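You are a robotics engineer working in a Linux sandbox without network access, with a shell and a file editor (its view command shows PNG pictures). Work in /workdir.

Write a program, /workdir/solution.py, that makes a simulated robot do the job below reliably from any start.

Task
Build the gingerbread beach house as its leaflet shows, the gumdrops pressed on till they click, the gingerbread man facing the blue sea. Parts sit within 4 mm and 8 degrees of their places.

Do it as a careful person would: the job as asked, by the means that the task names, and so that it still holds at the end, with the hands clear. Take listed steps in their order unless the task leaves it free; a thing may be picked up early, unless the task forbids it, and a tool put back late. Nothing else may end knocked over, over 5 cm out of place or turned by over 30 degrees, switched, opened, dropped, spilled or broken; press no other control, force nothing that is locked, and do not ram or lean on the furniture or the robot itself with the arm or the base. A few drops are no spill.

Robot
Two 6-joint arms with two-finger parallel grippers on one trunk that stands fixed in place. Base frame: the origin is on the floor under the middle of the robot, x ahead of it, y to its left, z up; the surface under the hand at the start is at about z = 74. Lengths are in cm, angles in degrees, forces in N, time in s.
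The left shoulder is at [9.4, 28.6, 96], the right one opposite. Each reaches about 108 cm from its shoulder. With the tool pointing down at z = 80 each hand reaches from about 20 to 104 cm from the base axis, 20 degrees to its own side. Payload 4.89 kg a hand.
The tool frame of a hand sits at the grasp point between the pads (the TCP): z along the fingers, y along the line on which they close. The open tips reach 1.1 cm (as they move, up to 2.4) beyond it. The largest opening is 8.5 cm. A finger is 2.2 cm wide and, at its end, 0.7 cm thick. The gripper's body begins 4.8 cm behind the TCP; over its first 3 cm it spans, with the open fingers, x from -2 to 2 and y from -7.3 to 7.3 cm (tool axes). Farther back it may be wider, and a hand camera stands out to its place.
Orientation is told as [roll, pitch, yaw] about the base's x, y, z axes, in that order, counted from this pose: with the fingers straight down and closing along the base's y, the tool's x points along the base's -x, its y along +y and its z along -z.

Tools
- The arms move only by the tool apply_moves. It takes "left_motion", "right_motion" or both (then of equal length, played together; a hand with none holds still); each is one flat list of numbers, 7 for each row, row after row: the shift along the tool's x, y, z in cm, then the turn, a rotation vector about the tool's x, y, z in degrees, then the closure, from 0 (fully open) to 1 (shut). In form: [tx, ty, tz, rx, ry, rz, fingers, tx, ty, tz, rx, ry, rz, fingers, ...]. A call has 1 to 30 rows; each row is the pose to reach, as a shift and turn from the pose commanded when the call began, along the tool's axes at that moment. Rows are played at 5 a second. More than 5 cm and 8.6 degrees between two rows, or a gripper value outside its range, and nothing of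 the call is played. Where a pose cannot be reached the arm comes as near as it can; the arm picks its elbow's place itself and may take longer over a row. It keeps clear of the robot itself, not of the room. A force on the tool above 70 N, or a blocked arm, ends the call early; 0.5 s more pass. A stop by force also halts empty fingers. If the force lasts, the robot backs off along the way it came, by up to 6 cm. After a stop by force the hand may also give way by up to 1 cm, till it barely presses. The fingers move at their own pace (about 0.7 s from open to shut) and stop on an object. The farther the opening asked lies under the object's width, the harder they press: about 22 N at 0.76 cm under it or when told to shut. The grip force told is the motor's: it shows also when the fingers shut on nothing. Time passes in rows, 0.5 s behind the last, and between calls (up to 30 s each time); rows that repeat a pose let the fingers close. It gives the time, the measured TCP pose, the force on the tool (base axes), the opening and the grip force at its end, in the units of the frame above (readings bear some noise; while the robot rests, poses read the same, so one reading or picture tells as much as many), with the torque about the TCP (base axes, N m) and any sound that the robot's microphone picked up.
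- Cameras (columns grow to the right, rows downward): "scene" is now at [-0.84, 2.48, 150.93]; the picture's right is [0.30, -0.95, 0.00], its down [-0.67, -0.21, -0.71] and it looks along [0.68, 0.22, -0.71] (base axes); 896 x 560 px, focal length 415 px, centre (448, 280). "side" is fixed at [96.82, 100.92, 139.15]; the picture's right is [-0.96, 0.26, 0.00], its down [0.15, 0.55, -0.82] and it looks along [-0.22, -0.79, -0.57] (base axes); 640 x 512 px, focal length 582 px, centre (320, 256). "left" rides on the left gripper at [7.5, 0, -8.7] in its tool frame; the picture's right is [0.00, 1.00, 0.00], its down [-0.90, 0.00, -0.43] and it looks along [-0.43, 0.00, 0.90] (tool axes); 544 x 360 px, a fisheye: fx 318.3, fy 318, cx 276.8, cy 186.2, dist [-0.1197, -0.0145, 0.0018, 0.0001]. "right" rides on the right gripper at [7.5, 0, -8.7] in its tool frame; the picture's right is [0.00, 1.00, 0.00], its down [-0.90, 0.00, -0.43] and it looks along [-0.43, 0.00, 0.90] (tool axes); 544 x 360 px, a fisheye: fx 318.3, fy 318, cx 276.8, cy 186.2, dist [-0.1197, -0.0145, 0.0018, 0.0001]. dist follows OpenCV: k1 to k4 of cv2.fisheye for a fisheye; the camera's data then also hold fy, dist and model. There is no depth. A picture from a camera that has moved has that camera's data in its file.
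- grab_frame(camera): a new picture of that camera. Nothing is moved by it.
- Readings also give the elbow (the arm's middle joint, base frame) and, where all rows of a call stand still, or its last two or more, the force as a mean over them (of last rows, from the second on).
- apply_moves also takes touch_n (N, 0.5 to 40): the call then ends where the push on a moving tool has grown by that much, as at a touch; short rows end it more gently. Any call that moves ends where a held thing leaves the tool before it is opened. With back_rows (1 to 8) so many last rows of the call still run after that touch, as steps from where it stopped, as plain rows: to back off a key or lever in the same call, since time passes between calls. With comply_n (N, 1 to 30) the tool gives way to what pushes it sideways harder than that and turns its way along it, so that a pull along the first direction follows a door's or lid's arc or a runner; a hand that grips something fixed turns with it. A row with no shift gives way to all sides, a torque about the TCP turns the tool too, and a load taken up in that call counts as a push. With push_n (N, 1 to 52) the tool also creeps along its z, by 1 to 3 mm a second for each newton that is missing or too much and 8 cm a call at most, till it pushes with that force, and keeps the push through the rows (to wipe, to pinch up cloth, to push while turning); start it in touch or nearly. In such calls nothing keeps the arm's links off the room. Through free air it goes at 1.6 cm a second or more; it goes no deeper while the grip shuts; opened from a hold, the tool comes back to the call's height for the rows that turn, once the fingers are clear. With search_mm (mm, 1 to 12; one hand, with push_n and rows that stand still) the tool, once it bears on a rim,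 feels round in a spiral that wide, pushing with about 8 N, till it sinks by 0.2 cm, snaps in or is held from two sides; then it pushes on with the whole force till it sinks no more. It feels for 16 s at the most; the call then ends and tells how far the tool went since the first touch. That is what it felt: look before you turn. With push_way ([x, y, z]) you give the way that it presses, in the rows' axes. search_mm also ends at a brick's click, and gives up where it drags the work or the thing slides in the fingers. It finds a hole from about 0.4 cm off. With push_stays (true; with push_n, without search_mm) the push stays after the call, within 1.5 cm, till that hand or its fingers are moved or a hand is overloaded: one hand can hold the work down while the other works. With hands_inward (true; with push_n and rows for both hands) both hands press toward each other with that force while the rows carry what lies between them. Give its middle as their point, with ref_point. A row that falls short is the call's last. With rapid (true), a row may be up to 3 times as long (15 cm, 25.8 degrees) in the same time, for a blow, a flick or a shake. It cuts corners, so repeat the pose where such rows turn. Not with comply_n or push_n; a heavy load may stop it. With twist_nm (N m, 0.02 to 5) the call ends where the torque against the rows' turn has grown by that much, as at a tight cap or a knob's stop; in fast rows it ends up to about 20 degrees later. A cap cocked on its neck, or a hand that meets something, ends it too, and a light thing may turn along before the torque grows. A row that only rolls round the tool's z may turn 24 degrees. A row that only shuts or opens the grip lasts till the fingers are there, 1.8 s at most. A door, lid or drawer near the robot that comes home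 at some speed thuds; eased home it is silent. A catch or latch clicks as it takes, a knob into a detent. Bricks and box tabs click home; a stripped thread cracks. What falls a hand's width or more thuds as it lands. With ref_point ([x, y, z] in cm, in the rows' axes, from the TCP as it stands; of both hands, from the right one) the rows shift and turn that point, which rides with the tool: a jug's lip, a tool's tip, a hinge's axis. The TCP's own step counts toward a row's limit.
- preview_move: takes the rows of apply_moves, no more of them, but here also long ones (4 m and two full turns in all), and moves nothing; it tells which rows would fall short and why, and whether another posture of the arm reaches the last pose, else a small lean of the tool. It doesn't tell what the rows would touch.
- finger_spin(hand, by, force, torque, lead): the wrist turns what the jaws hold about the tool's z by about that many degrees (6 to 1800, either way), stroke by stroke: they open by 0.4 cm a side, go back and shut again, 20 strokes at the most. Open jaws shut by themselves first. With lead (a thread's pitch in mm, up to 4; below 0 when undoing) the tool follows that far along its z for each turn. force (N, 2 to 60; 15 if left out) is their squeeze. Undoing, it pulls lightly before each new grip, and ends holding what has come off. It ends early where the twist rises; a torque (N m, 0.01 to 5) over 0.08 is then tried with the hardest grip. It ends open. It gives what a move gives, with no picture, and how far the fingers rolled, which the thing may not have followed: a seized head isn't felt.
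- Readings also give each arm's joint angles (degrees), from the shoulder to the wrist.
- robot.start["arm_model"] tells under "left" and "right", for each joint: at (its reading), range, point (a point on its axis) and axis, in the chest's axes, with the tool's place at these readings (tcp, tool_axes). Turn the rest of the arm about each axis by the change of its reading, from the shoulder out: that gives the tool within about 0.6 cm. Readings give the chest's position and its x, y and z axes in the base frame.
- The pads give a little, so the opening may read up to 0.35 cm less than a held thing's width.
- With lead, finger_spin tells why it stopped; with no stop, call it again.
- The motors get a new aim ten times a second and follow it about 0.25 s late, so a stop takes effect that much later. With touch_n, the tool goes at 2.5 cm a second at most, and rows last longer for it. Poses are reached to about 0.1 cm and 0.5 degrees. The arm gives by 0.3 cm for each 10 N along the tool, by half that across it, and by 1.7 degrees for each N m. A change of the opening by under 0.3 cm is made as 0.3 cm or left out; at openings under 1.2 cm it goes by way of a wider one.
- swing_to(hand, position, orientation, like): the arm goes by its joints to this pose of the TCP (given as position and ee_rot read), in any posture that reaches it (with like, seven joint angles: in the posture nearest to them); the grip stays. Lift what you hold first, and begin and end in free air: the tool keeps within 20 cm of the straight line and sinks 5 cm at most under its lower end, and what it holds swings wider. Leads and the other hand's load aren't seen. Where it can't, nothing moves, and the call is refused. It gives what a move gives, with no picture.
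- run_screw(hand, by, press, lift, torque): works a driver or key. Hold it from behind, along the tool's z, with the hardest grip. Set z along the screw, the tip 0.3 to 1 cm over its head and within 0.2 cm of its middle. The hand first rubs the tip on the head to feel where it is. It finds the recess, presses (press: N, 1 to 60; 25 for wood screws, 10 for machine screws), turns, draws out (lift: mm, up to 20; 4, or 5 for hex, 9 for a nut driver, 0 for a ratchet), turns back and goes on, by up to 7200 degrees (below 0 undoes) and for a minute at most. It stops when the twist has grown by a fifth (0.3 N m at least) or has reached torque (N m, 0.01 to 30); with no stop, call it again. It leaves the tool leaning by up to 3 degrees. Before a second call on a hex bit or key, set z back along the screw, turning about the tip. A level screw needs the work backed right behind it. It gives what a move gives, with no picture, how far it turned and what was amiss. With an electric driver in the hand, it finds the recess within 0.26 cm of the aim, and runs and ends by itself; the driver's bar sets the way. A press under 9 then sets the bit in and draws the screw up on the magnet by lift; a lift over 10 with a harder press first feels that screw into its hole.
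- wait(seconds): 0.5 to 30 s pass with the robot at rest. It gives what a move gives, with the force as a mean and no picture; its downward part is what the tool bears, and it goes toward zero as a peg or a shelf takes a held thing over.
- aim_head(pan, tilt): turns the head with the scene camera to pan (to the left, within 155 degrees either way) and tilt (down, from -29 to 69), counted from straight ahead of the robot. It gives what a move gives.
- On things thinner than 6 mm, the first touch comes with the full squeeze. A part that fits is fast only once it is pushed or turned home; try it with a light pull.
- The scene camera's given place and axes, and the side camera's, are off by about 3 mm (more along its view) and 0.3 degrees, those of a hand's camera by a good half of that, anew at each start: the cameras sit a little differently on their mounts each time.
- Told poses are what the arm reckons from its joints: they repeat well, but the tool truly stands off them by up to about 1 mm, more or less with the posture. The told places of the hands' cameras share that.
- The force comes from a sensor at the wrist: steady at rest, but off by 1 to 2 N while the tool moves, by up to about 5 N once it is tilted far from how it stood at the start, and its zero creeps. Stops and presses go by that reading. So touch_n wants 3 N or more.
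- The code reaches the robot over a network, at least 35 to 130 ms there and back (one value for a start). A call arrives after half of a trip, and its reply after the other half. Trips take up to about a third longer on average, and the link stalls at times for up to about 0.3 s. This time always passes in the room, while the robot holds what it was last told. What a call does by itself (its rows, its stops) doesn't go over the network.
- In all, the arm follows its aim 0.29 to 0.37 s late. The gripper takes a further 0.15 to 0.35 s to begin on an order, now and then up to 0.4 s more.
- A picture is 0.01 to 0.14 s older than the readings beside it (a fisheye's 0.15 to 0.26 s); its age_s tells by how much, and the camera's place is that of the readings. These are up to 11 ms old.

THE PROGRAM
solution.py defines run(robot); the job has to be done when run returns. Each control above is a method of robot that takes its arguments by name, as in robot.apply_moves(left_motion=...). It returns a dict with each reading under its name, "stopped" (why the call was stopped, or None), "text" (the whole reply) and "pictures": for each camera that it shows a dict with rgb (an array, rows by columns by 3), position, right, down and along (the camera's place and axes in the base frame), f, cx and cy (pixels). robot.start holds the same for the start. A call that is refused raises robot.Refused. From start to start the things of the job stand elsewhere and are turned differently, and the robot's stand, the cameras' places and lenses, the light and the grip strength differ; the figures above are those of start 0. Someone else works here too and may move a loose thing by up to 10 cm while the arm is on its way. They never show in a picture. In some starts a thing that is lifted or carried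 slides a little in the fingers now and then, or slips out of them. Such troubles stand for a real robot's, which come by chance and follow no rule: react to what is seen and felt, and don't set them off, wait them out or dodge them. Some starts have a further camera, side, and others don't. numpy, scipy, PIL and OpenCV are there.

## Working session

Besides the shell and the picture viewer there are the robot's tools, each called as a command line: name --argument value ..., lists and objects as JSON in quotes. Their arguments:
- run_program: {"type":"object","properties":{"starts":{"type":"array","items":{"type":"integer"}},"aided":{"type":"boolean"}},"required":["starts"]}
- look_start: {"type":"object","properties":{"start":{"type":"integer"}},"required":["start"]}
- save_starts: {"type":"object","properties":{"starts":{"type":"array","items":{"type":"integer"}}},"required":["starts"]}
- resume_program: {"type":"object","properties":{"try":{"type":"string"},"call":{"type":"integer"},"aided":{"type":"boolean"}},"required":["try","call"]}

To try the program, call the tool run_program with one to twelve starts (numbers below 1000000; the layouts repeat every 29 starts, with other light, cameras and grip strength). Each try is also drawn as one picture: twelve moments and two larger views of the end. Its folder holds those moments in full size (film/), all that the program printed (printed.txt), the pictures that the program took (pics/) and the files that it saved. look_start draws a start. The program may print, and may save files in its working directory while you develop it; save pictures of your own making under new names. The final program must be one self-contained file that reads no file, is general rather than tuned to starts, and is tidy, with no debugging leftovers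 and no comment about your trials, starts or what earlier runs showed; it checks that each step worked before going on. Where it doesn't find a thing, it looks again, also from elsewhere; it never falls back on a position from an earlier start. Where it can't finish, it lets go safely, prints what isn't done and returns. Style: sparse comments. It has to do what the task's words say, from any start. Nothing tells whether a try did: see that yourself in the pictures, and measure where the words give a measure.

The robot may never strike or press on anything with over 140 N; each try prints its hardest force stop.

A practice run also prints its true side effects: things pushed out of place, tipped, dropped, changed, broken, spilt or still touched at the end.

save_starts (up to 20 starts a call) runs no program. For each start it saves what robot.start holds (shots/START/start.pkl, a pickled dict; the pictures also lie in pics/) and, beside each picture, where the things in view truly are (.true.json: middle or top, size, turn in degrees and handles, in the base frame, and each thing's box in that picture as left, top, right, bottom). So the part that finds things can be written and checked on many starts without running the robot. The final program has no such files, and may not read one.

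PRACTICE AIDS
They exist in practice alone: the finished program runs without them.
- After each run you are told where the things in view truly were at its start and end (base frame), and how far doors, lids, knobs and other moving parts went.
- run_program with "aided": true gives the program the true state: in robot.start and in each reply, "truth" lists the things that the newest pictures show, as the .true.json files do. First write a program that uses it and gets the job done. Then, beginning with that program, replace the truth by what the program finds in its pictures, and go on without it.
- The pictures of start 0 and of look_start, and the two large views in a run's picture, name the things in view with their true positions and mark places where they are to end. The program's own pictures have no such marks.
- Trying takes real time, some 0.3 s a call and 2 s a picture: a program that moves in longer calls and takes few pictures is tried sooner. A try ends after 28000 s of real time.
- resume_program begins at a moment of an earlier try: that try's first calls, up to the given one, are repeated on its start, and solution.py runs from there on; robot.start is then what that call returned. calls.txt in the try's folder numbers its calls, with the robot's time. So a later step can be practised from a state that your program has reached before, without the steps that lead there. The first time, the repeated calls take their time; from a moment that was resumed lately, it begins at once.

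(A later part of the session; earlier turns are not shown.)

```bash
cd /workdir; cat src/60_build.py
```

```text
# ---------------------------------------------------------------- building

PECKS = [(0, 0), (0.13, 0), (-0.13, 0), (0.07, 0.12), (-0.07, -0.12), (-0.07, 0.12), (0.07, -0.12), (0.26, 0), (-0.26, 0),
         (0.2, 0.13), (-0.2, -0.13), (-0.2, 0.13), (0.2, -0.13), (0, 0.24), (0, -0.24), (0.4, 0), (-0.4, 0)]


class Builder(Workshop):
    """Carries the leaflet's steps out."""

    def base_of(self, step):
        return next((part for part in self.parts if part.kind is step.base and part.step), None)

    def frame_of(self, step):
        """The board's frame as the part that carries this step tells it."""
        base = self.base_of(step)
        if base is None:
            return self.board
        if base.kind is DECK:
            told = base.pose @ inverse(base.step.place)
            return frame((*told[:2, 3], self.board[2, 3]), heading(self.board) + (heading(told) - heading(self.board) + 90) % 180 - 90)
        top = (0, 0, base.kind.top)
        return shifted(self.board, (apply(base.pose, top) - apply(self.board @ base.step.place, top)) * [1, 1, 0])

    # ---- planning

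    def plan(self, part, places, rim, extra=()):
        """The best (cost, grasp, place) for taking a part to one of the places."""
        here = self.site(part, [part.middle()], part.sunk + 0.5)
        there = self.site(part, [place[:3, 3] for place in places], rim + 1.2)
        for snug in (False, True):
            best = best_grasp([*grasps(part.kind, part.pose, snug), *extra], part.kind.cloud, part.pose, places, here, there)
            if best[0] < 6:
                break
        return best

    def free_places(self, part, pose):
        """Roomy places on the mat, within easy reach, for a part that lies as in pose."""
        kind = part.kind
        rest = kind.rests()[0 if pose[2, 2] > 0.6 else -1]
        if pose[2, 2] <= 0.6:
            rest = rest @ frame(yaw=np.degrees(np.arctan2(pose[2, 0], pose[2, 1])))
        tree = cKDTree(self.things(part)[:, :2])
        outline = kind.cloud[::len(kind.cloud) // 60 + 1]
        grid = itertools.product(*(np.arange(lo, hi, 2.5) for lo, hi in zip(self.mat.min(0), self.mat.max(0))))
        rated = []
        for spot in (spot for spot in grid if outside_by(self.mat, np.array(spot)) < -2):
            for yaw in range(0, 360, 30):
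                place = frame((*spot, self.ground), yaw) @ rest
                points = apply(place, outline)
                room = min(tree.query(points[:, :2])[0].min(), 2 - outside_by(self.mat, points).max(), max(4.0, 0.7 * kind.top))
                far = np.linalg.norm(place[:2, 3] - SHOULDER[:2])
                if room > 0.8:
                    rated.append((max(far - 80, 0) / 8 + np.linalg.norm(place[:2, 3] - pose[:2, 3]) / 25 - room, place))
        return [place for _, place in sorted(rated, key=lambda entry: entry[0])[:36]]

    # ---- handling

    def look_again(self, part, hover):
        """Goes to hover over a part, measures it closely and checks that it is still there."""
        kind = part.kind
        first = self.look_from(self.beside(hover))
        self.travel(hover)
        views = self.unblocked([first, self.snap()], part)
        level = leaning(part.pose) < 2
        pose, share = refine(kind.shapes, part.pose, views, freedom((0.3, 0.3, 0.1), (0.2, 0.2, 2) if level else 3),
                             0.35, frame(part.middle()), part.floor)
        log('relook', share, agreement(kind, pose, views[-1], part.floor), part.share, pose[:3, 3] - part.pose[:3, 3], rotation_vector(pose @ inverse(part.pose)))
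        if min(share, agreement(kind, pose, views[-1], part.floor)) < 0.68 * part.share:
            part.lost = True
            raise Setback(f"the {kind.name} is not where it was")
        if share > 0.45:
            part.pose = pose

    def reach_for(self, part, grasp):
        """Brings the open fingers round a part."""
        hand, kind = self.hand, part.kind
        over = height_along(part.pose @ grasp.pose, grasp.width, part.cloud())
        hand.opening = max(grasp.opening, 3.5)
        self.look_again(part, within_reach(backed(part.pose @ grasp.pose, over + 3)))
        goal, hand.opening = part.pose @ grasp.pose, grasp.opening
        self.go(between(hand.pose, backed(goal, over + 0.8), 1.5) + [backed(goal, over + 0.8)])
        hand.follow([backed(goal, by) for by in np.arange(over + 0.3, 0, -0.5)] + [goal] * 2, touch_n=5)
        log('at grasp', (goal - hand.pose)[:3, 3])
        self.grasp = grasp
        if difference(hand.pose, goal)[0] > 0.35:
            part.lost = True
            self.snags.append(goal)
            raise Setback(f"the fingers did not get round the {kind.name}")

    def fetch(self, part, grasp):
        """Grips a part and lifts it clear."""
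        hand, kind = self.hand, part.kind
        self.reach_for(part, grasp)
        hand.grip(max(grasp.width - kind.squeeze, 0))
        if not (hand.holds() and abs(hand.width - grasp.width + 0.08) < 0.3) or hand.stopped:
            part.lost = True
            self.snags.append(hand.pose)
            raise Setback(f"the fingers missed the {kind.name}")
        self.held, self.in_hand = part, inverse(hand.pose) @ part.pose
        self.in_hand[1, 3] = inverse(grasp.pose)[1, 3]
        log.watch = kind.name
        top = shifted(hand.pose, (part.sunk + 0.5) * UP)
        part.floor, part.sunk, clear = 0.0, 0.0, within_reach(backed(top, BACK))
        self.go(between(hand.pose, top, 0.6) + between(top, clear, 1.5))

    def hover_over(self, place, rim):
        """Carries the held part over its place; a flat one is measured anew in the fingers."""
        kind = self.held.kind
        self.travel(within_reach(backed(shifted(place @ inverse(self.in_hand), (rim + 1.2) * UP), BACK)))
        view = self.snap()
        if kind.girth > 2:
            carried = view.told @ inverse(self.mount)
            pose, share = refine(kind.shapes, carried @ self.in_hand, [view], freedom((0.3, 0.08, 0.3), (0.7, 3, 0.7)),
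                                 0.6, carried @ frame((0, 0, 2)), squash=0.03)
            slid, turned = difference(carried @ self.in_hand, pose)
            log('in hand', share, (inverse(carried) @ pose - self.in_hand)[:3, 3], rotation_vector(inverse(carried) @ pose @ inverse(self.in_hand)))
            if share > 0.6 and (slid > 0.25 or turned > 2):
                self.in_hand = inverse(carried) @ pose
        return view

    def turn_true(self, place):
        """Turns the held part on its pin by as much as it has twisted in the fingers."""
        pose, share = refine(self.held.kind.shapes, place, [self.snap()], freedom(0.1, (1, 1, 8)), 0.7)
        error = rotation_vector(inverse(pose) @ place)[2]
        log('twisted', share, error)
        if share > 0.5 and abs(error) > 2:
            self.go(between(self.hand.pose, place @ frame(yaw=error) @ inverse(place) @ self.hand.pose, 1.0))

    def wedged(self):
        """Tells whether the held part is stopped to both sides, as it is in a hole."""
        hand = self.hand
        middle = hand.pose
        stops = [not hand.move(middle @ frame((0, side, 0)), step=0.08, rest=1, touch_n=4) for side in (0.25, -0.25)]
        hand.move(middle, step=0.15, rest=1)
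        return all(stops)

    def lower(self, place, rim):
        """Feels the held part down into its place; gives how far short it stopped, or None on the rim."""
        hand, kind = self.hand, self.held.kind
        seat = place @ inverse(self.in_hand)
        ahead = unit(np.cross(seat[:3, 1], UP))

        def short():
            self.check_hold()
            return hand.pose[2, 3] - seat[2, 3]

        def sink(offset, start, end, step, first=()):
            heights = np.linspace(start, end, max(int((start - end) / step), 0) + 2)
            hand.follow([*first] + [shifted(seat, offset + height * UP) for height in heights], touch_n=4)

        self.go(between(hand.pose, shifted(seat, (rim + 1.2) * UP), 0.5), touch_n=6)
        sink(0, rim + 1.0, rim + 0.3, 0.25)
        if not hand.stopped:
            sink(0, short(), 0.0 if kind is RIDGE and not rim else -0.4, 0.2)
        # The grip narrows the deck, so that it may drop over its pins only when let go.
        if not rim or kind is DECK:
            return short()
        entered, deepest = min(rim, 2.4) - 0.5, np.inf
        for along, across in PECKS:
            if along or across:
                height = max(short(), rim) + 0.4
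                raised = shifted(hand.pose, (height - short()) * UP)
                sink(along * ahead + across * np.cross(UP, ahead), height, -0.4, 0.2, between(hand.pose, raised, 0.4) + [raised])
            log('short', (along, across), short(), (hand.pose - seat)[:2, 3])
            if 0.3 < short() < deepest - 0.12:
                hand.push_down(6, rows=10, comply_n=1.5)
                log('short', 'pushed', short(), (hand.pose - seat)[:2, 3])
                if short() > entered and self.wedged():
                    hand.push_down(10, rows=8, comply_n=1.5)
                    log('short', 'wedged', short(), (hand.pose - seat)[:2, 3])
                    return short()
            deepest = min(deepest, short())
            if short() <= entered:
                return short()
        self.go(between(hand.pose, shifted(seat, (rim + 1.2) * UP), 0.5))
        return None

    def let_go(self, part):
        hand = self.hand
        clear = backed(hand.pose, height_along(hand.pose, hand.width, part.cloud()) + 3)
        hand.grip(self.grasp.opening)
        self.go([within_reach(pose) for pose in between(hand.pose, clear, 1.2) + [clear] * 2])

    def release(self, place, floor, sunk):
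        part, self.held = self.held, None
        part.pose, part.floor, part.sunk = place, floor, sunk
        log.watch = None
        self.let_go(part)

    def put_aside(self):
        """Puts the held part back in its holder or down on the mat."""
        part = self.held
        pose = self.hand.pose @ self.in_hand
        for places, rim in (([] if part.home is None else [part.home @ turn for turn in turns(part.kind)], HOLDER),
                            (self.free_places(part, pose), 0)):
            if places:
                site = self.site(part, [place[:3, 3] for place in places], rim + 1.2)
                cost, place = min(((site.cost(place @ inverse(self.in_hand), self.grasp.opening), place) for place in places),
                                  key=lambda entry: entry[0])
                if cost < np.inf and self.set_down(place, rim):
                    return
        raise Trouble(f"there is no place to put the {part.kind.name} down")

    def set_down(self, place, rim):
        self.hover_over(place, rim)
        if self.lower(place, rim) is None:
            return False
        self.release(place, self.as_packed(self.held.kind)[1] if rim else 0.0, rim)
        return True

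    def press(self, part, high, forces):
        """Presses on a part's top with the shut fingers, harder till it clicks; gives how high it then stands."""
        hand = self.hand
        top, rise = apply(part.pose, (0, 0, part.kind.top)), max(high, 0.5) + 1.2
        site = self.site(part, [top], rise)
        poses = [tool(top, yaw, tilt) @ frame((0, 0, -tip_depth(0))) for yaw in range(-180, 180, 15) for tilt in TILTS[:7]]
        goal = min(poses, key=lambda pose: site.cost(pose, 0.0) + np.linalg.norm(tool_angles(pose) - tool_angles(hand.pose)) / 90)
        hand.opening = 0.0
        self.travel(shifted(goal, rise * UP))
        touched = not hand.move(shifted(goal, -0.5 * UP), step=0.25, rest=1, touch_n=4)
        for force in forces:
            if touched and "snap" not in hand.heard:
                hand.push_down(force)
        high = hand.pose[2, 3] - goal[2, 3]
        log('pressed', high, hand.heard)
        self.go([within_reach(shifted(hand.pose, up * UP)) for up in (0.5, 1.2, 2.5)])
        hand.opening = 3.5
        self.go([within_reach(shifted(hand.pose, 1.5 * UP))] * 4)
        return high

    def drag(self, deck):
        """Draws the deck nearer, where no square grip reaches its handle; tells whether it could."""
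        hand, site = self.hand, self.site(deck, [deck.middle()], 0.5)
        inward = np.degrees(np.arctan2(*(SHOULDER - deck.middle())[1::-1]))
        tree, cloud = cKDTree(self.things(deck)[:, :2]), deck.cloud()[::5]
        shifts = [frame(yaw=inward + turn)[:3, 0] * length for length in (4.5, 3) for turn in (0, 15, -15, 30, -30, 45, -45)]
        for shift in (shift for shift in shifts if tree.query((cloud + shift)[:, :2])[0].min() > 1.5):
            cost, grasp, place = best_grasp(corner_grasps(), DECK.cloud, deck.pose, [shifted(deck.pose, shift)], site, site)
            if grasp is not None:
                log('\nSTEP drag', cost, tool_angles(deck.pose @ grasp.pose), grasp.width, shift)
                self.reach_for(deck, grasp)
                for opening in np.arange(grasp.width - 0.3, 1.1, -0.32):
                    if hand.squeeze < 5:
                        hand.grip(opening)
                hand.move(shifted(hand.pose, shift), step=0.4, rest=1, touch_n=8)
                deck.pose, deck.lost = place, True
                self.let_go(deck)
                return True
        return False

    def sits(self, part, place, views):
        """Fits a part where it was left; tells whether the views show it in its place."""
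        kind, centre, views = part.kind, frame(part.middle()), self.unblocked(views, part)
        pose, part.share = refine(kind.shapes, part.pose, views, freedom(0.4, (3, 3, 3 if kind.symmetry else 0)), 0.5, centre, part.floor)
        held_still = refine(kind.shapes, place, views, freedom(0.03, 0.4), 0.2, centre, part.floor)[1]
        off = np.linalg.norm(apply(pose, kind.middle) - apply(place, kind.middle))
        log('placed', part.share, (apply(pose, kind.middle) - apply(place, kind.middle)) @ self.board[:3, :3], rotation_vector(pose @ inverse(place)) @ self.board[:3, :3], held_still)
        fits = off < 0.42 and difference(place, pose)[1] < 7 and part.share > 0.45
        if not fits and held_still > max(0.82 * part.share, 0.42):
            pose, fits = place, True
        if part.share > 0.6:
            part.pose = pose
        return fits

    def inspect(self, part, place, views):
        """Checks that a part sits in its place, from more sides where the views leave doubt."""
        if self.sits(part, place, views):
            return
        yaw = tool_angles(self.hand.pose)[0]
        if self.sits(part, place, views + [self.look_at(part.middle(), (yaw + turn + 180) % 360 - 180, 22) for turn in (70, -70)]):
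            return
        part.lost = part.share <= 0.6
        if not part.lost or self.search(part.kind, part):
            raise Setback(f"the {part.kind.name} does not sit in its place")
        part.lost = False
        print(f"The {part.kind.name} cannot be made out in its place, nor anywhere else.")

    # ---- the steps

    def choose(self, step):
        """The free part that is easiest to bring to the step's place, with its plan."""
        missing = [(part.kind, part) for part in self.parts if part.lost]
        if not any(part.kind is step.kind and not part.step for part in self.parts):
            missing.append((step.kind, None))
        for kind, part in missing:
            if not self.search(kind, part):
                raise Trouble(f"the {kind.name} is nowhere to be seen")
        places = [shifted(self.frame_of(step) @ step.place, step.drop * UP) @ turn for turn in turns(step.kind)]
        plans = [(part, self.plan(part, places, step.rim)) for part in self.parts if part.kind is step.kind and not part.step]
        return min(plans, key=lambda entry: entry[1][0])

    def rearrange(self, part):
        """Moves a part into its holder, if it lies, or onto a free spot; tells whether a grasp for that was found."""
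        kind = part.kind
        tries = [(self.free_places(part, part.pose), 0, end_grasps(kind, part.pose))]
        if part.home is not None and leaning(part.pose) > 45:
            tries.insert(0, ([part.home @ turn for turn in turns(kind) + [frame(yaw=180)]], HOLDER, []))
        for places, rim, extra in tries:
            _, grasp, place = self.plan(part, places, rim, extra) if places else (0, None, None)
            if grasp is not None:
                log('\nSTEP rearrange', kind.name, unkit(part.middle()), unkit(place[:3, 3]), tool_angles(part.pose @ grasp.pose), tool_angles(place @ grasp.pose), grasp.drawback)
                self.fetch(part, grasp)
                if not self.set_down(place, rim):
                    raise Setback(f"the {kind.name} did not go into its holder")
                return True
        return False

    def make_room(self, part):
        """Sets a neighbour aside that keeps the hand from a part; tells whether there was one."""
        options = grasps(part.kind, part.pose, True) + end_grasps(part.kind, part.pose)
        for other in sorted(self.parts, key=lambda other: np.linalg.norm(other.middle() - part.middle()))[1:5]:
            if not other.step and other.kind.rests()[0][2, 2] > 0.6:
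                other.lost = True
                site = self.site(part, [part.middle()], part.sunk + 0.5)
                other.lost = False
                if any(site.cost(part.pose @ grasp.pose, grasp.opening) < np.inf for grasp in options) and self.rearrange(other):
                    return True
        return False

    def attempt(self, step):
        """Tries a step once; tells whether it is done."""
        kind = step.kind
        part, (cost, grasp, place) = self.choose(step)
        if cost > 9 and kind is DECK and part.pose[2, 3] < self.ground + 0.5 and self.drag(part):
            return False
        if grasp is None:
            if self.rearrange(part) or self.make_room(part):
                return False
            raise Trouble(f"the {kind.name} cannot be gripped where it lies")
        log('\nSTEP', kind.name, cost, unkit(part.pose[:3, 3]), tool_angles(part.pose @ grasp.pose), tool_angles(place @ grasp.pose), grasp.drawback)
        self.fetch(part, grasp)
        self.hand.heard = ""
        view = self.hover_over(place, step.rim)
        if step.base is BOARD:
            board, share = refine(BOARD.openings, self.board, [view], freedom((0.05, 0.05, 0), (0, 0, 0.1)), 0.25, frame(place[:3, 3]))
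            log('board again', share, (board @ inverse(self.board) @ place - place)[:3, 3])
            if share > 0.4:
                place = board @ inverse(self.board) @ place
        short = self.lower(place, step.rim)
        if short is None:
            raise Setback(f"the {kind.name} did not go into its place")
        if kind is PALM:
            self.turn_true(place)
        place = shifted(place, -step.drop * UP)
        self.release(place, self.board[2, 3] + FLOOR * (step.base is DECK) - 0.01, step.rim)
        if kind in (RED_DROP, GREEN_DROP):
            short = self.press(part, short, (12, 18, 26, 36, 48))
        elif step.rim and short > 0.3:
            short = self.press(part, short, (6,))
        if step.rim and short > 0.4:
            part.pose = shifted(place, short * UP)
        if "snap" not in self.hand.heard or kind not in (RED_DROP, GREEN_DROP):
            self.inspect(part, place, [self.snap(), self.look_from(self.beside(self.hand.pose))])
        part.step = step
        return True

    def recover(self):
        """Frees the hand after a setback."""
        hand = self.hand
        if self.held:
            hand.move(within_reach(shifted(hand.pose, 2 * UP)), step=0.5, touch_n=8)
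            self.check_hold()
            self.put_aside()
        else:
            hand.grip(max(hand.opening, hand.width + SPARE))
            hand.move(within_reach(backed(hand.pose, 4)), step=1.0)

    def carry_out(self, step):
        upset = False
        for _ in range(8):
            try:
                if upset:
                    self.recover()
                upset = False
                if self.attempt(step):
                    return
            except Setback as why:
                print(f"Trying again: {why}.")
                log('SETBACK', why)
                upset = True
        raise Trouble(f"the {step.kind.name} would not go into its place")

    def open_steps(self):
        return [step for step in STEPS if not any(part.step is step for part in self.parts)]

    def review(self):
        """Looks the finished work over; a loose part that has left its place counts as not done."""
        self.hand.opening = FULL_OPENING
        views = [self.look_at(apply(self.board, spot), yaw, 27, tilt) for spot, yaw, tilt in (
            ((11, -2, 6), 60, 0), ((11, -2, 6), -20, 10), ((5, 0, 9), -45, 0), ((0, 0, 11), -45, -10), ((0, 0, 11), -120, 0))]
        for part in list(self.parts):
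            if part.kind in (ROOF, RIDGE, TRUNK, PALM, MAN, SURFBOARD):
                kind, centre = part.kind, frame(part.middle())
                pose, share = refine(kind.shapes, part.pose, self.unblocked(views, part), freedom(0.3, 3), 0.4, centre, part.floor)
                log('review', kind.name, share, part.share, difference(pose, part.pose))
                if share < 0.3 or np.linalg.norm(apply(pose, kind.middle) - part.middle()) > 0.8:
                    try:
                        self.inspect(part, part.pose, views)
                    except Setback as why:
                        print(f"Trying again: {why}.")
                        log('SETBACK', why)
                        part.step = None

    def build(self):
        self.survey(self.find_board())
        for _ in range(3):
            if self.open_steps():
                for step in self.open_steps():
                    self.carry_out(step)
                self.review()

    def withdraw(self):
        """Puts down what the hand still holds and takes it away from the work."""
        hand, mishaps = self.hand, (Setback, Trouble, self.robot.Refused)
        with suppress(*mishaps):
            self.recover()
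        with suppress(*mishaps):
            if self.held:
                hand.move(shifted(hand.pose, (self.ground - hand.pose[2, 3]) * UP), step=0.4, touch_n=4)
                self.release(hand.pose @ self.in_hand, 0.0, 0.0)
        with suppress(*mishaps):
            self.travel(tool(ASIDE, 0))


def run(robot):
    builder = Builder(robot)
    try:
        builder.build()
    except (Setback, Trouble, robot.Refused) as why:
        print(f"Stopped: {why}.")
        log('TROUBLE', why)
    builder.withdraw()
    undone = [step.kind.name for step in builder.open_steps()]
    print(f"Not done: {', '.join(undone)}." if undone else "The beach house is built.")
```

```bash
cd /workdir; cat src/20_motion.py src/40_plan.py
```

```text
# ---------------------------------------------------------------- arm and gripper

SHOULDER = np.array([6.0, 42.0, 96.0])
REACH = 81.2
ASIDE = (40, 55, 110)
FULL_OPENING = 8.5


def wrist_links(pose):
    """The left arm's swivel, and its wrist's middle and the link before it as seen from the shoulder."""
    z = pose[:3, 2]
    wrist = pose[:3, 3] - 24.21 * z - SHOULDER
    swivel = np.arctan2(wrist[1], wrist[0]) + np.arcsin(13.39 / max(np.hypot(*wrist[:2]), 14.0))
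    c, s = np.cos(swivel), np.sin(swivel)
    return swivel, wrist, unit(np.array([-z[2] * c, -z[2] * s, z[0] * c + z[1] * s]))


def posture(pose):
    """The left arm's stretch from shoulder to wrist, its swivel and its last joint's angle."""
    swivel, wrist, link = wrist_links(pose)
    rest = wrist - 9.97 * link
    roll = np.arctan2(link @ pose[:3, 1], -link @ pose[:3, 0])
    return np.hypot(rest[0] * np.cos(swivel) + rest[1] * np.sin(swivel), rest[2]), np.degrees(swivel), -np.degrees(roll)


def wrist_room(pose, cloud, level):
    """How far the wrist's housings stay from the points and over the level."""
    swivel, wrist, link = wrist_links(pose)
    left = np.array([-np.sin(swivel), np.cos(swivel), 0])
    centres = SHOULDER + wrist + np.array([along * link for along in (2, -4, -12)]
                                          + [across * left - 9.97 * link for across in (-2, 5, 10, 16)])
    near = cloud[cloud[:, 2] > centres[:, 2].min() - 8]
    return min(np.linalg.norm(near[:, None] - centres, axis=2).min(initial=99), centres[:, 2].min() - level) - 5.0


def reachable(pose, margin=0.0):
    stretch, _, roll = posture(pose)
    return 22 < stretch < REACH - margin and abs(roll) < 168


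def within_reach(pose):
    inward = unit((SHOULDER - pose[:3, 3]) * [1, 1, 0])
    while posture(pose)[0] > REACH:
        pose = shifted(pose, 0.25 * inward)
    return pose


def tool_angles(pose):
    """Yaw, pitch and roll, with the yaw unwound the way the last joint has to go."""
    roll, pitch, yaw = Rotation.from_matrix((pose @ DOWNWARD)[:3, :3]).as_euler("xyz", degrees=True)
    _, swivel, joint = posture(pose)
    return np.array([yaw + 360 * round((swivel + joint - yaw) / 360), pitch, roll])


def between(a, b, step):
    start, end = tool_angles(a), tool_angles(b)
    way = b[:3, 3] - a[:3, 3]
    count = int(max(np.linalg.norm(way) / step, np.linalg.norm(end - start) / 7.0)) + 1
    return [frame(a[:3, 3] + way * t, *(start + (end - start) * t)) @ DOWNWARD for t in np.arange(1, count + 1) / count]


def tip_depth(opening):
    """How far the fingertips stand beyond the TCP."""
    return np.sqrt(5.75 ** 2 - (opening / 2 - 0.57) ** 2) - 3.3


def gripper_boxes(opening):
    """Boxes round the hand as (x, |y|, z) bounds in the tool frame; the first two are the fingers."""
    tip, gap = tip_depth(opening), opening / 2
    return np.array([
        [(-1.1, gap, tip - 0.6), (1.1, gap + 0.7, tip)],
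        [(-1.1, gap, tip - 3.75), (1.1, gap + 1.25, tip - 0.6)],
        [(-1.45, gap, tip - 4.8), (1.45, gap + 2.4, tip - 3.75)],
        [(-1.45, gap, tip - 6.0), (1.45, gap + 3.5, tip - 4.8)],
        [(-1.95, -1, tip - 7.4), (1.95, min(gap + 5.0, 7.7), tip - 6.0)],
        [(-1.95, -1, -10.4), (1.95, min(6.5 + gap / 2, 7.7), tip - 7.4)],
        [(-5.8, -1, -15.0), (3.9, 4.0, -8.2)],
        [(3.9, -1, -12.5), (10.2, 3.0, -7.8)],
        [(-6.5, -1, -31.0), (6.5, 6.5, -15.0)],
    ])


def clearances(pose, opening, cloud):
    """For each of the hand's boxes, its distance from the points; negative where they reach into it."""
    local = (cloud - pose[:3, 3]).astype(np.float32) @ pose[:3, :3].astype(np.float32)
    x, y, z = local[:, 0], abs(local[:, 1]), local[:, 2]
    near = (y < 9.5) & (x > -8.5) & (x < 12) & (z < 4.5)
    x, y, z = x[near], y[near], z[near]
    rooms = []
    for low, high in gripper_boxes(opening).astype(np.float32):
        slab = (z > low[2] - 2) & (z < high[2] + 2) & (y < high[1] + 2)
        out = np.array([np.maximum(a - v[slab], v[slab] - b) for a, b, v in zip(low, high, (x, y, z))])
        rooms.append((np.linalg.norm(np.maximum(out, 0), axis=0) + np.minimum(out.max(0), 0)).min(initial=2.0))
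    return np.array(rooms)


def height_over(pose, opening, level):
    """How far the fingers, and the rest of the hand, stay over a level."""
    boxes = gripper_boxes(opening)
    boxes[:, 0, 1] = -boxes[:, 1, 1]
    lowest = np.minimum(boxes[:, 0] * pose[2, :3], boxes[:, 1] * pose[2, :3]).sum(1) + pose[2, 3] - level
    return lowest[:2].min(), lowest[2:].min()


def fingertips(pose, opening):
    """Points along the edges of both fingertips."""
    ys = np.array([opening / 2, opening / 2 + 0.7])
    return apply(pose, list(itertools.product(np.linspace(-1.1, 1.1, 5), [*ys, *-ys], [tip_depth(opening)])))


class Hand:
    """Moves one tool through absolute poses and keeps its newest readings."""

    def __init__(self, robot, side):
        self.robot, self.side = robot, side
        self.opening = robot.start[side + "_grip_width"]
        self.heard = ""
        self.read(robot.start)

    def read(self, reply):
        side = self.side
        roll, pitch, yaw = reply[side + "_ee_rot"]
        self.pose = frame(reply[side + "_position"], yaw, pitch, roll) @ DOWNWARD
        self.width, self.squeeze = reply[side + "_grip_width"], reply[side + "_finger_force"]
        self.stopped = reply["stopped"]
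        self.heard += str(reply.get("heard", ""))

    def play(self, poses, **options):
        closure = float(np.clip(1 - self.opening / FULL_OPENING, 0, 1))
        rows = []
        for pose in poses:
            step = inverse(self.pose) @ pose
            rows += [*map(float, step[:3, 3]), *map(float, rotation_vector(step)), closure]
        self.read(self.robot.apply_moves(**{self.side + "_motion": rows}, **options))

    def follow(self, poses, **options):
        """Plays the poses; tells whether it got through them without a stop."""
        for first in range(0, len(poses), 30):
            self.play(poses[first:first + 30], **options)
            if self.stopped:
                return False
        return True

    def move(self, goal, step=4.5, rest=0, **options):
        return self.follow(between(self.pose, goal, step) + [goal] * rest, **options)

    def grip(self, opening):
        self.opening = opening
        self.play([self.pose] * 3)

    def push_down(self, force, rows=5, **options):
        self.play([self.pose] * rows, push_n=force, push_way=[float(x) for x in -self.pose[2, :3]], **options)

    def holds(self):
        return self.squeeze > 2 and self.width > max(self.opening, 0.25)


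# ---------------------------------------------------------------- choosing grasps

TILTS = (0, 8, -8, 14, -14, 20, -20, 26, -26, 32, -32, 38, -38, 44, -44, 50, -50, 56, -56)
SPARE, BACK = 1.2, 3.5
COMFORT = np.array([0.2, 0.7, 0.9, 0.9, 1.2, 1.2, 1.5, 1.5, 1.8])
PAD = np.array(list(itertools.product(np.linspace(-1.1, 1.1, 12), np.linspace(0, 3.7, 38))))


def backed(pose, by):
    return shifted(pose, -by * pose[:3, 2])


def height_along(pose, width, cloud):
    """How far the points near the fingertips reach up along the fingers."""
    tips = apply(pose, (0, 0, tip_depth(width)))
    return ((tips - cloud) @ pose[:3, 2])[np.linalg.norm(cloud - tips, axis=1) < 4].max(initial=0)


def grasp_pose(band, width, yaw, tilt):
    """The tool pose, over a part's origin, whose pads cover the band of heights evenly."""
    sin, cos = np.sin(np.radians(tilt)), np.cos(np.radians(tilt))
    tip = band[0] + 1.1 * abs(sin)
    ahead, heights = PAD[:, 0] * cos - PAD[:, 1] * sin, tip + PAD[:, 0] * sin + PAD[:, 1] * cos
    return frame(yaw=yaw) @ tool((-ahead[heights < band[1]].mean(), 0, tip), 0, tilt) @ frame((0, 0, -tip_depth(width)))


class Grasp:
    """A tool pose in a part's frame, the part's width there, the fingers' opening for it and its drawback."""

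    def __init__(self, pose, width, spare=SPARE, drawback=0.0):
        self.pose, self.width, self.opening, self.drawback = pose, width, width + spare, drawback


def grasps(kind, pose, snug=False):
    """All grasps from which a part can be stood upright; snug ones are off centre or barely open."""
    if pose[2, 2] > 0.6:
        widths = {yaw: kind.widths[None] for yaw in np.arange(0, 360, 7.5 if snug else 15)} if None in kind.widths else kind.widths
        variants = [(ahead, spare) for ahead in (0, -0.5, 0.5) for spare in (SPARE, 0.65)] if snug else [(0, SPARE)]
        return [Grasp(frame(yaw=yaw) @ frame((ahead, 0, 0)) @ grasp_pose(kind.band, width, 0, tilt), width, spare,
                      3 * (abs(ahead) + SPARE - spare))
                for yaw, width in widths.items() for tilt in TILTS + (4, -4, 11, -11, 17, -17) * snug
                for ahead, spare in variants if not ahead or abs(tilt) < 35]
    if not kind.flank or pose[2, 2] < -0.6:
        return []
    height, width = kind.flank
    underside = np.degrees(np.arctan2(-pose[2, 1], -pose[2, 0]))
    if kind.symmetry:
        underside = 90 * np.sign(underside)
    return [Grasp(frame(yaw=underside) @ tool((kind.girth - 0.1, 0, height), 0, tilt) @ frame((1.1, 0, -tip_depth(width)), turn),
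                  width, spare, 3 * (SPARE - spare))
            for tilt in ((58, 64) if kind.top < 3 else (40, 46, 52, 58)) for turn in (0, 180) for spare in (SPARE, 0.65)]


def end_grasps(kind, pose):
    """Grasps of a short round part that lies on its side, by its two ends."""
    if kind.symmetry or kind.top > 3 or abs(pose[2, 2]) > 0.6:
        return []
    middle, across = apply(pose, kind.middle), np.degrees(np.arctan2(pose[1, 2], pose[0, 2])) + 90
    return [Grasp(inverse(pose) @ frame(middle, across + turn) @ frame((ahead, 0, 0)) @ grasp_pose((-0.45, 0.5), kind.top, 0, tilt),
                  kind.top, drawback=3 * abs(ahead))
            for turn in (0, 180) for tilt in TILTS[:7] for ahead in (0, -0.5, 0.5)]


def corner_grasps():
    """Grasps of the deck's handle from any side; they hold well enough to drag it."""
    corners = DECK.solids[1].rings[0]
    return [Grasp(grasp_pose(DECK.band, width, yaw, tilt), width)
            for yaw in range(0, 360, 10) for width in [np.ptp(apply(frame(yaw=-yaw), corners)[:, 1])] for tilt in TILTS]


def turns(kind):
    count = kind.symmetry or 24
    return [frame(yaw=360 * i / count) for i in range(count)]


class Site:
    """Rates tool poses near some spots: reach, lean, and room on the way down.

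    things and clutter are points to keep clear of; floor gives the ground's height under and
    round points; snags are tool poses at which the fingers have met something before.
    """

    def __init__(self, things, clutter, floor, snags, spots, rise):
        cloud = np.concatenate([things, clutter])
        self.cloud = cloud[cKDTree(spots).query(cloud)[0] < 24]
        self.things, self.floor, self.snags, self.rise, self.costs = things[::4], floor, snags, rise, {}
        self.ground = floor(things, 0).max()

    def cost(self, pose, opening):
        key = (np.round(pose, 2) + 0.0).tobytes(), opening
        if key not in self.costs:
            self.costs[key] = self.rate(pose, opening)
        return self.costs[key]

    def rate(self, pose, opening):
        top = shifted(pose, self.rise * UP)
        if not (reachable(pose) and reachable(top)) or pose[2, 2] > -0.4:
            return np.inf
        tips = fingertips(pose, opening)
        if (tips[:, 2] < self.floor(tips, 0.1) - 0.05).any():
            return np.inf
        rooms = np.full(len(COMFORT), 2.0)
        rooms[-1] = min(height_over(pose, opening, self.ground)[1] - 0.5, wrist_room(pose, self.things, self.ground + 4))
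        hover = backed(top, BACK)
        for passed in (pose, backed(pose, 2.5), backed(pose, 5), top, backed(top, BACK / 2), hover, shifted(hover, 3 * UP)):
            rooms = np.minimum(rooms, clearances(passed, opening, self.cloud))
            if rooms.min() <= 0.1:
                return np.inf
        stretch, _, roll = posture(top)
        tightness = (np.maximum(1 - rooms / COMFORT, 0) ** 2).max()
        low_camera = max(-pose[2, 0] - 0.45, 0)
        doubts = int((tips[:, 2] < self.floor(tips, 0.5) - 0.05).any()) + sum(
            np.linalg.norm(snag[:3, 3] - pose[:3, 3]) < 0.4 and abs(snag[:3, 1] @ pose[:3, 1]) > 0.95 for snag in self.snags)
        return ((leaning(pose) / 30) ** 2 + 4 * low_camera + 8 * tightness + 6 * doubts
                + max(stretch - 78, 0) / 3 + abs(roll) / 200)


def best_grasp(options, own, pose, places, here, there):
    """The cheapest (cost, grasp, place) that works both where the part is and where it goes."""
    rated = [(here.cost(pose @ grasp.pose, grasp.opening) + grasp.drawback, grasp) for grasp in options]
    best = (np.inf, None, None)
    for cost, grasp in sorted(rated, key=lambda entry: entry[0]):
        if cost >= best[0]:
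            break
        if clearances(grasp.pose, grasp.opening, own).min() > 0.08:
            for place in places:
                total = cost + there.cost(place @ grasp.pose, grasp.opening)
                if total < best[0]:
                    best = (total, grasp, place)
    return best
```

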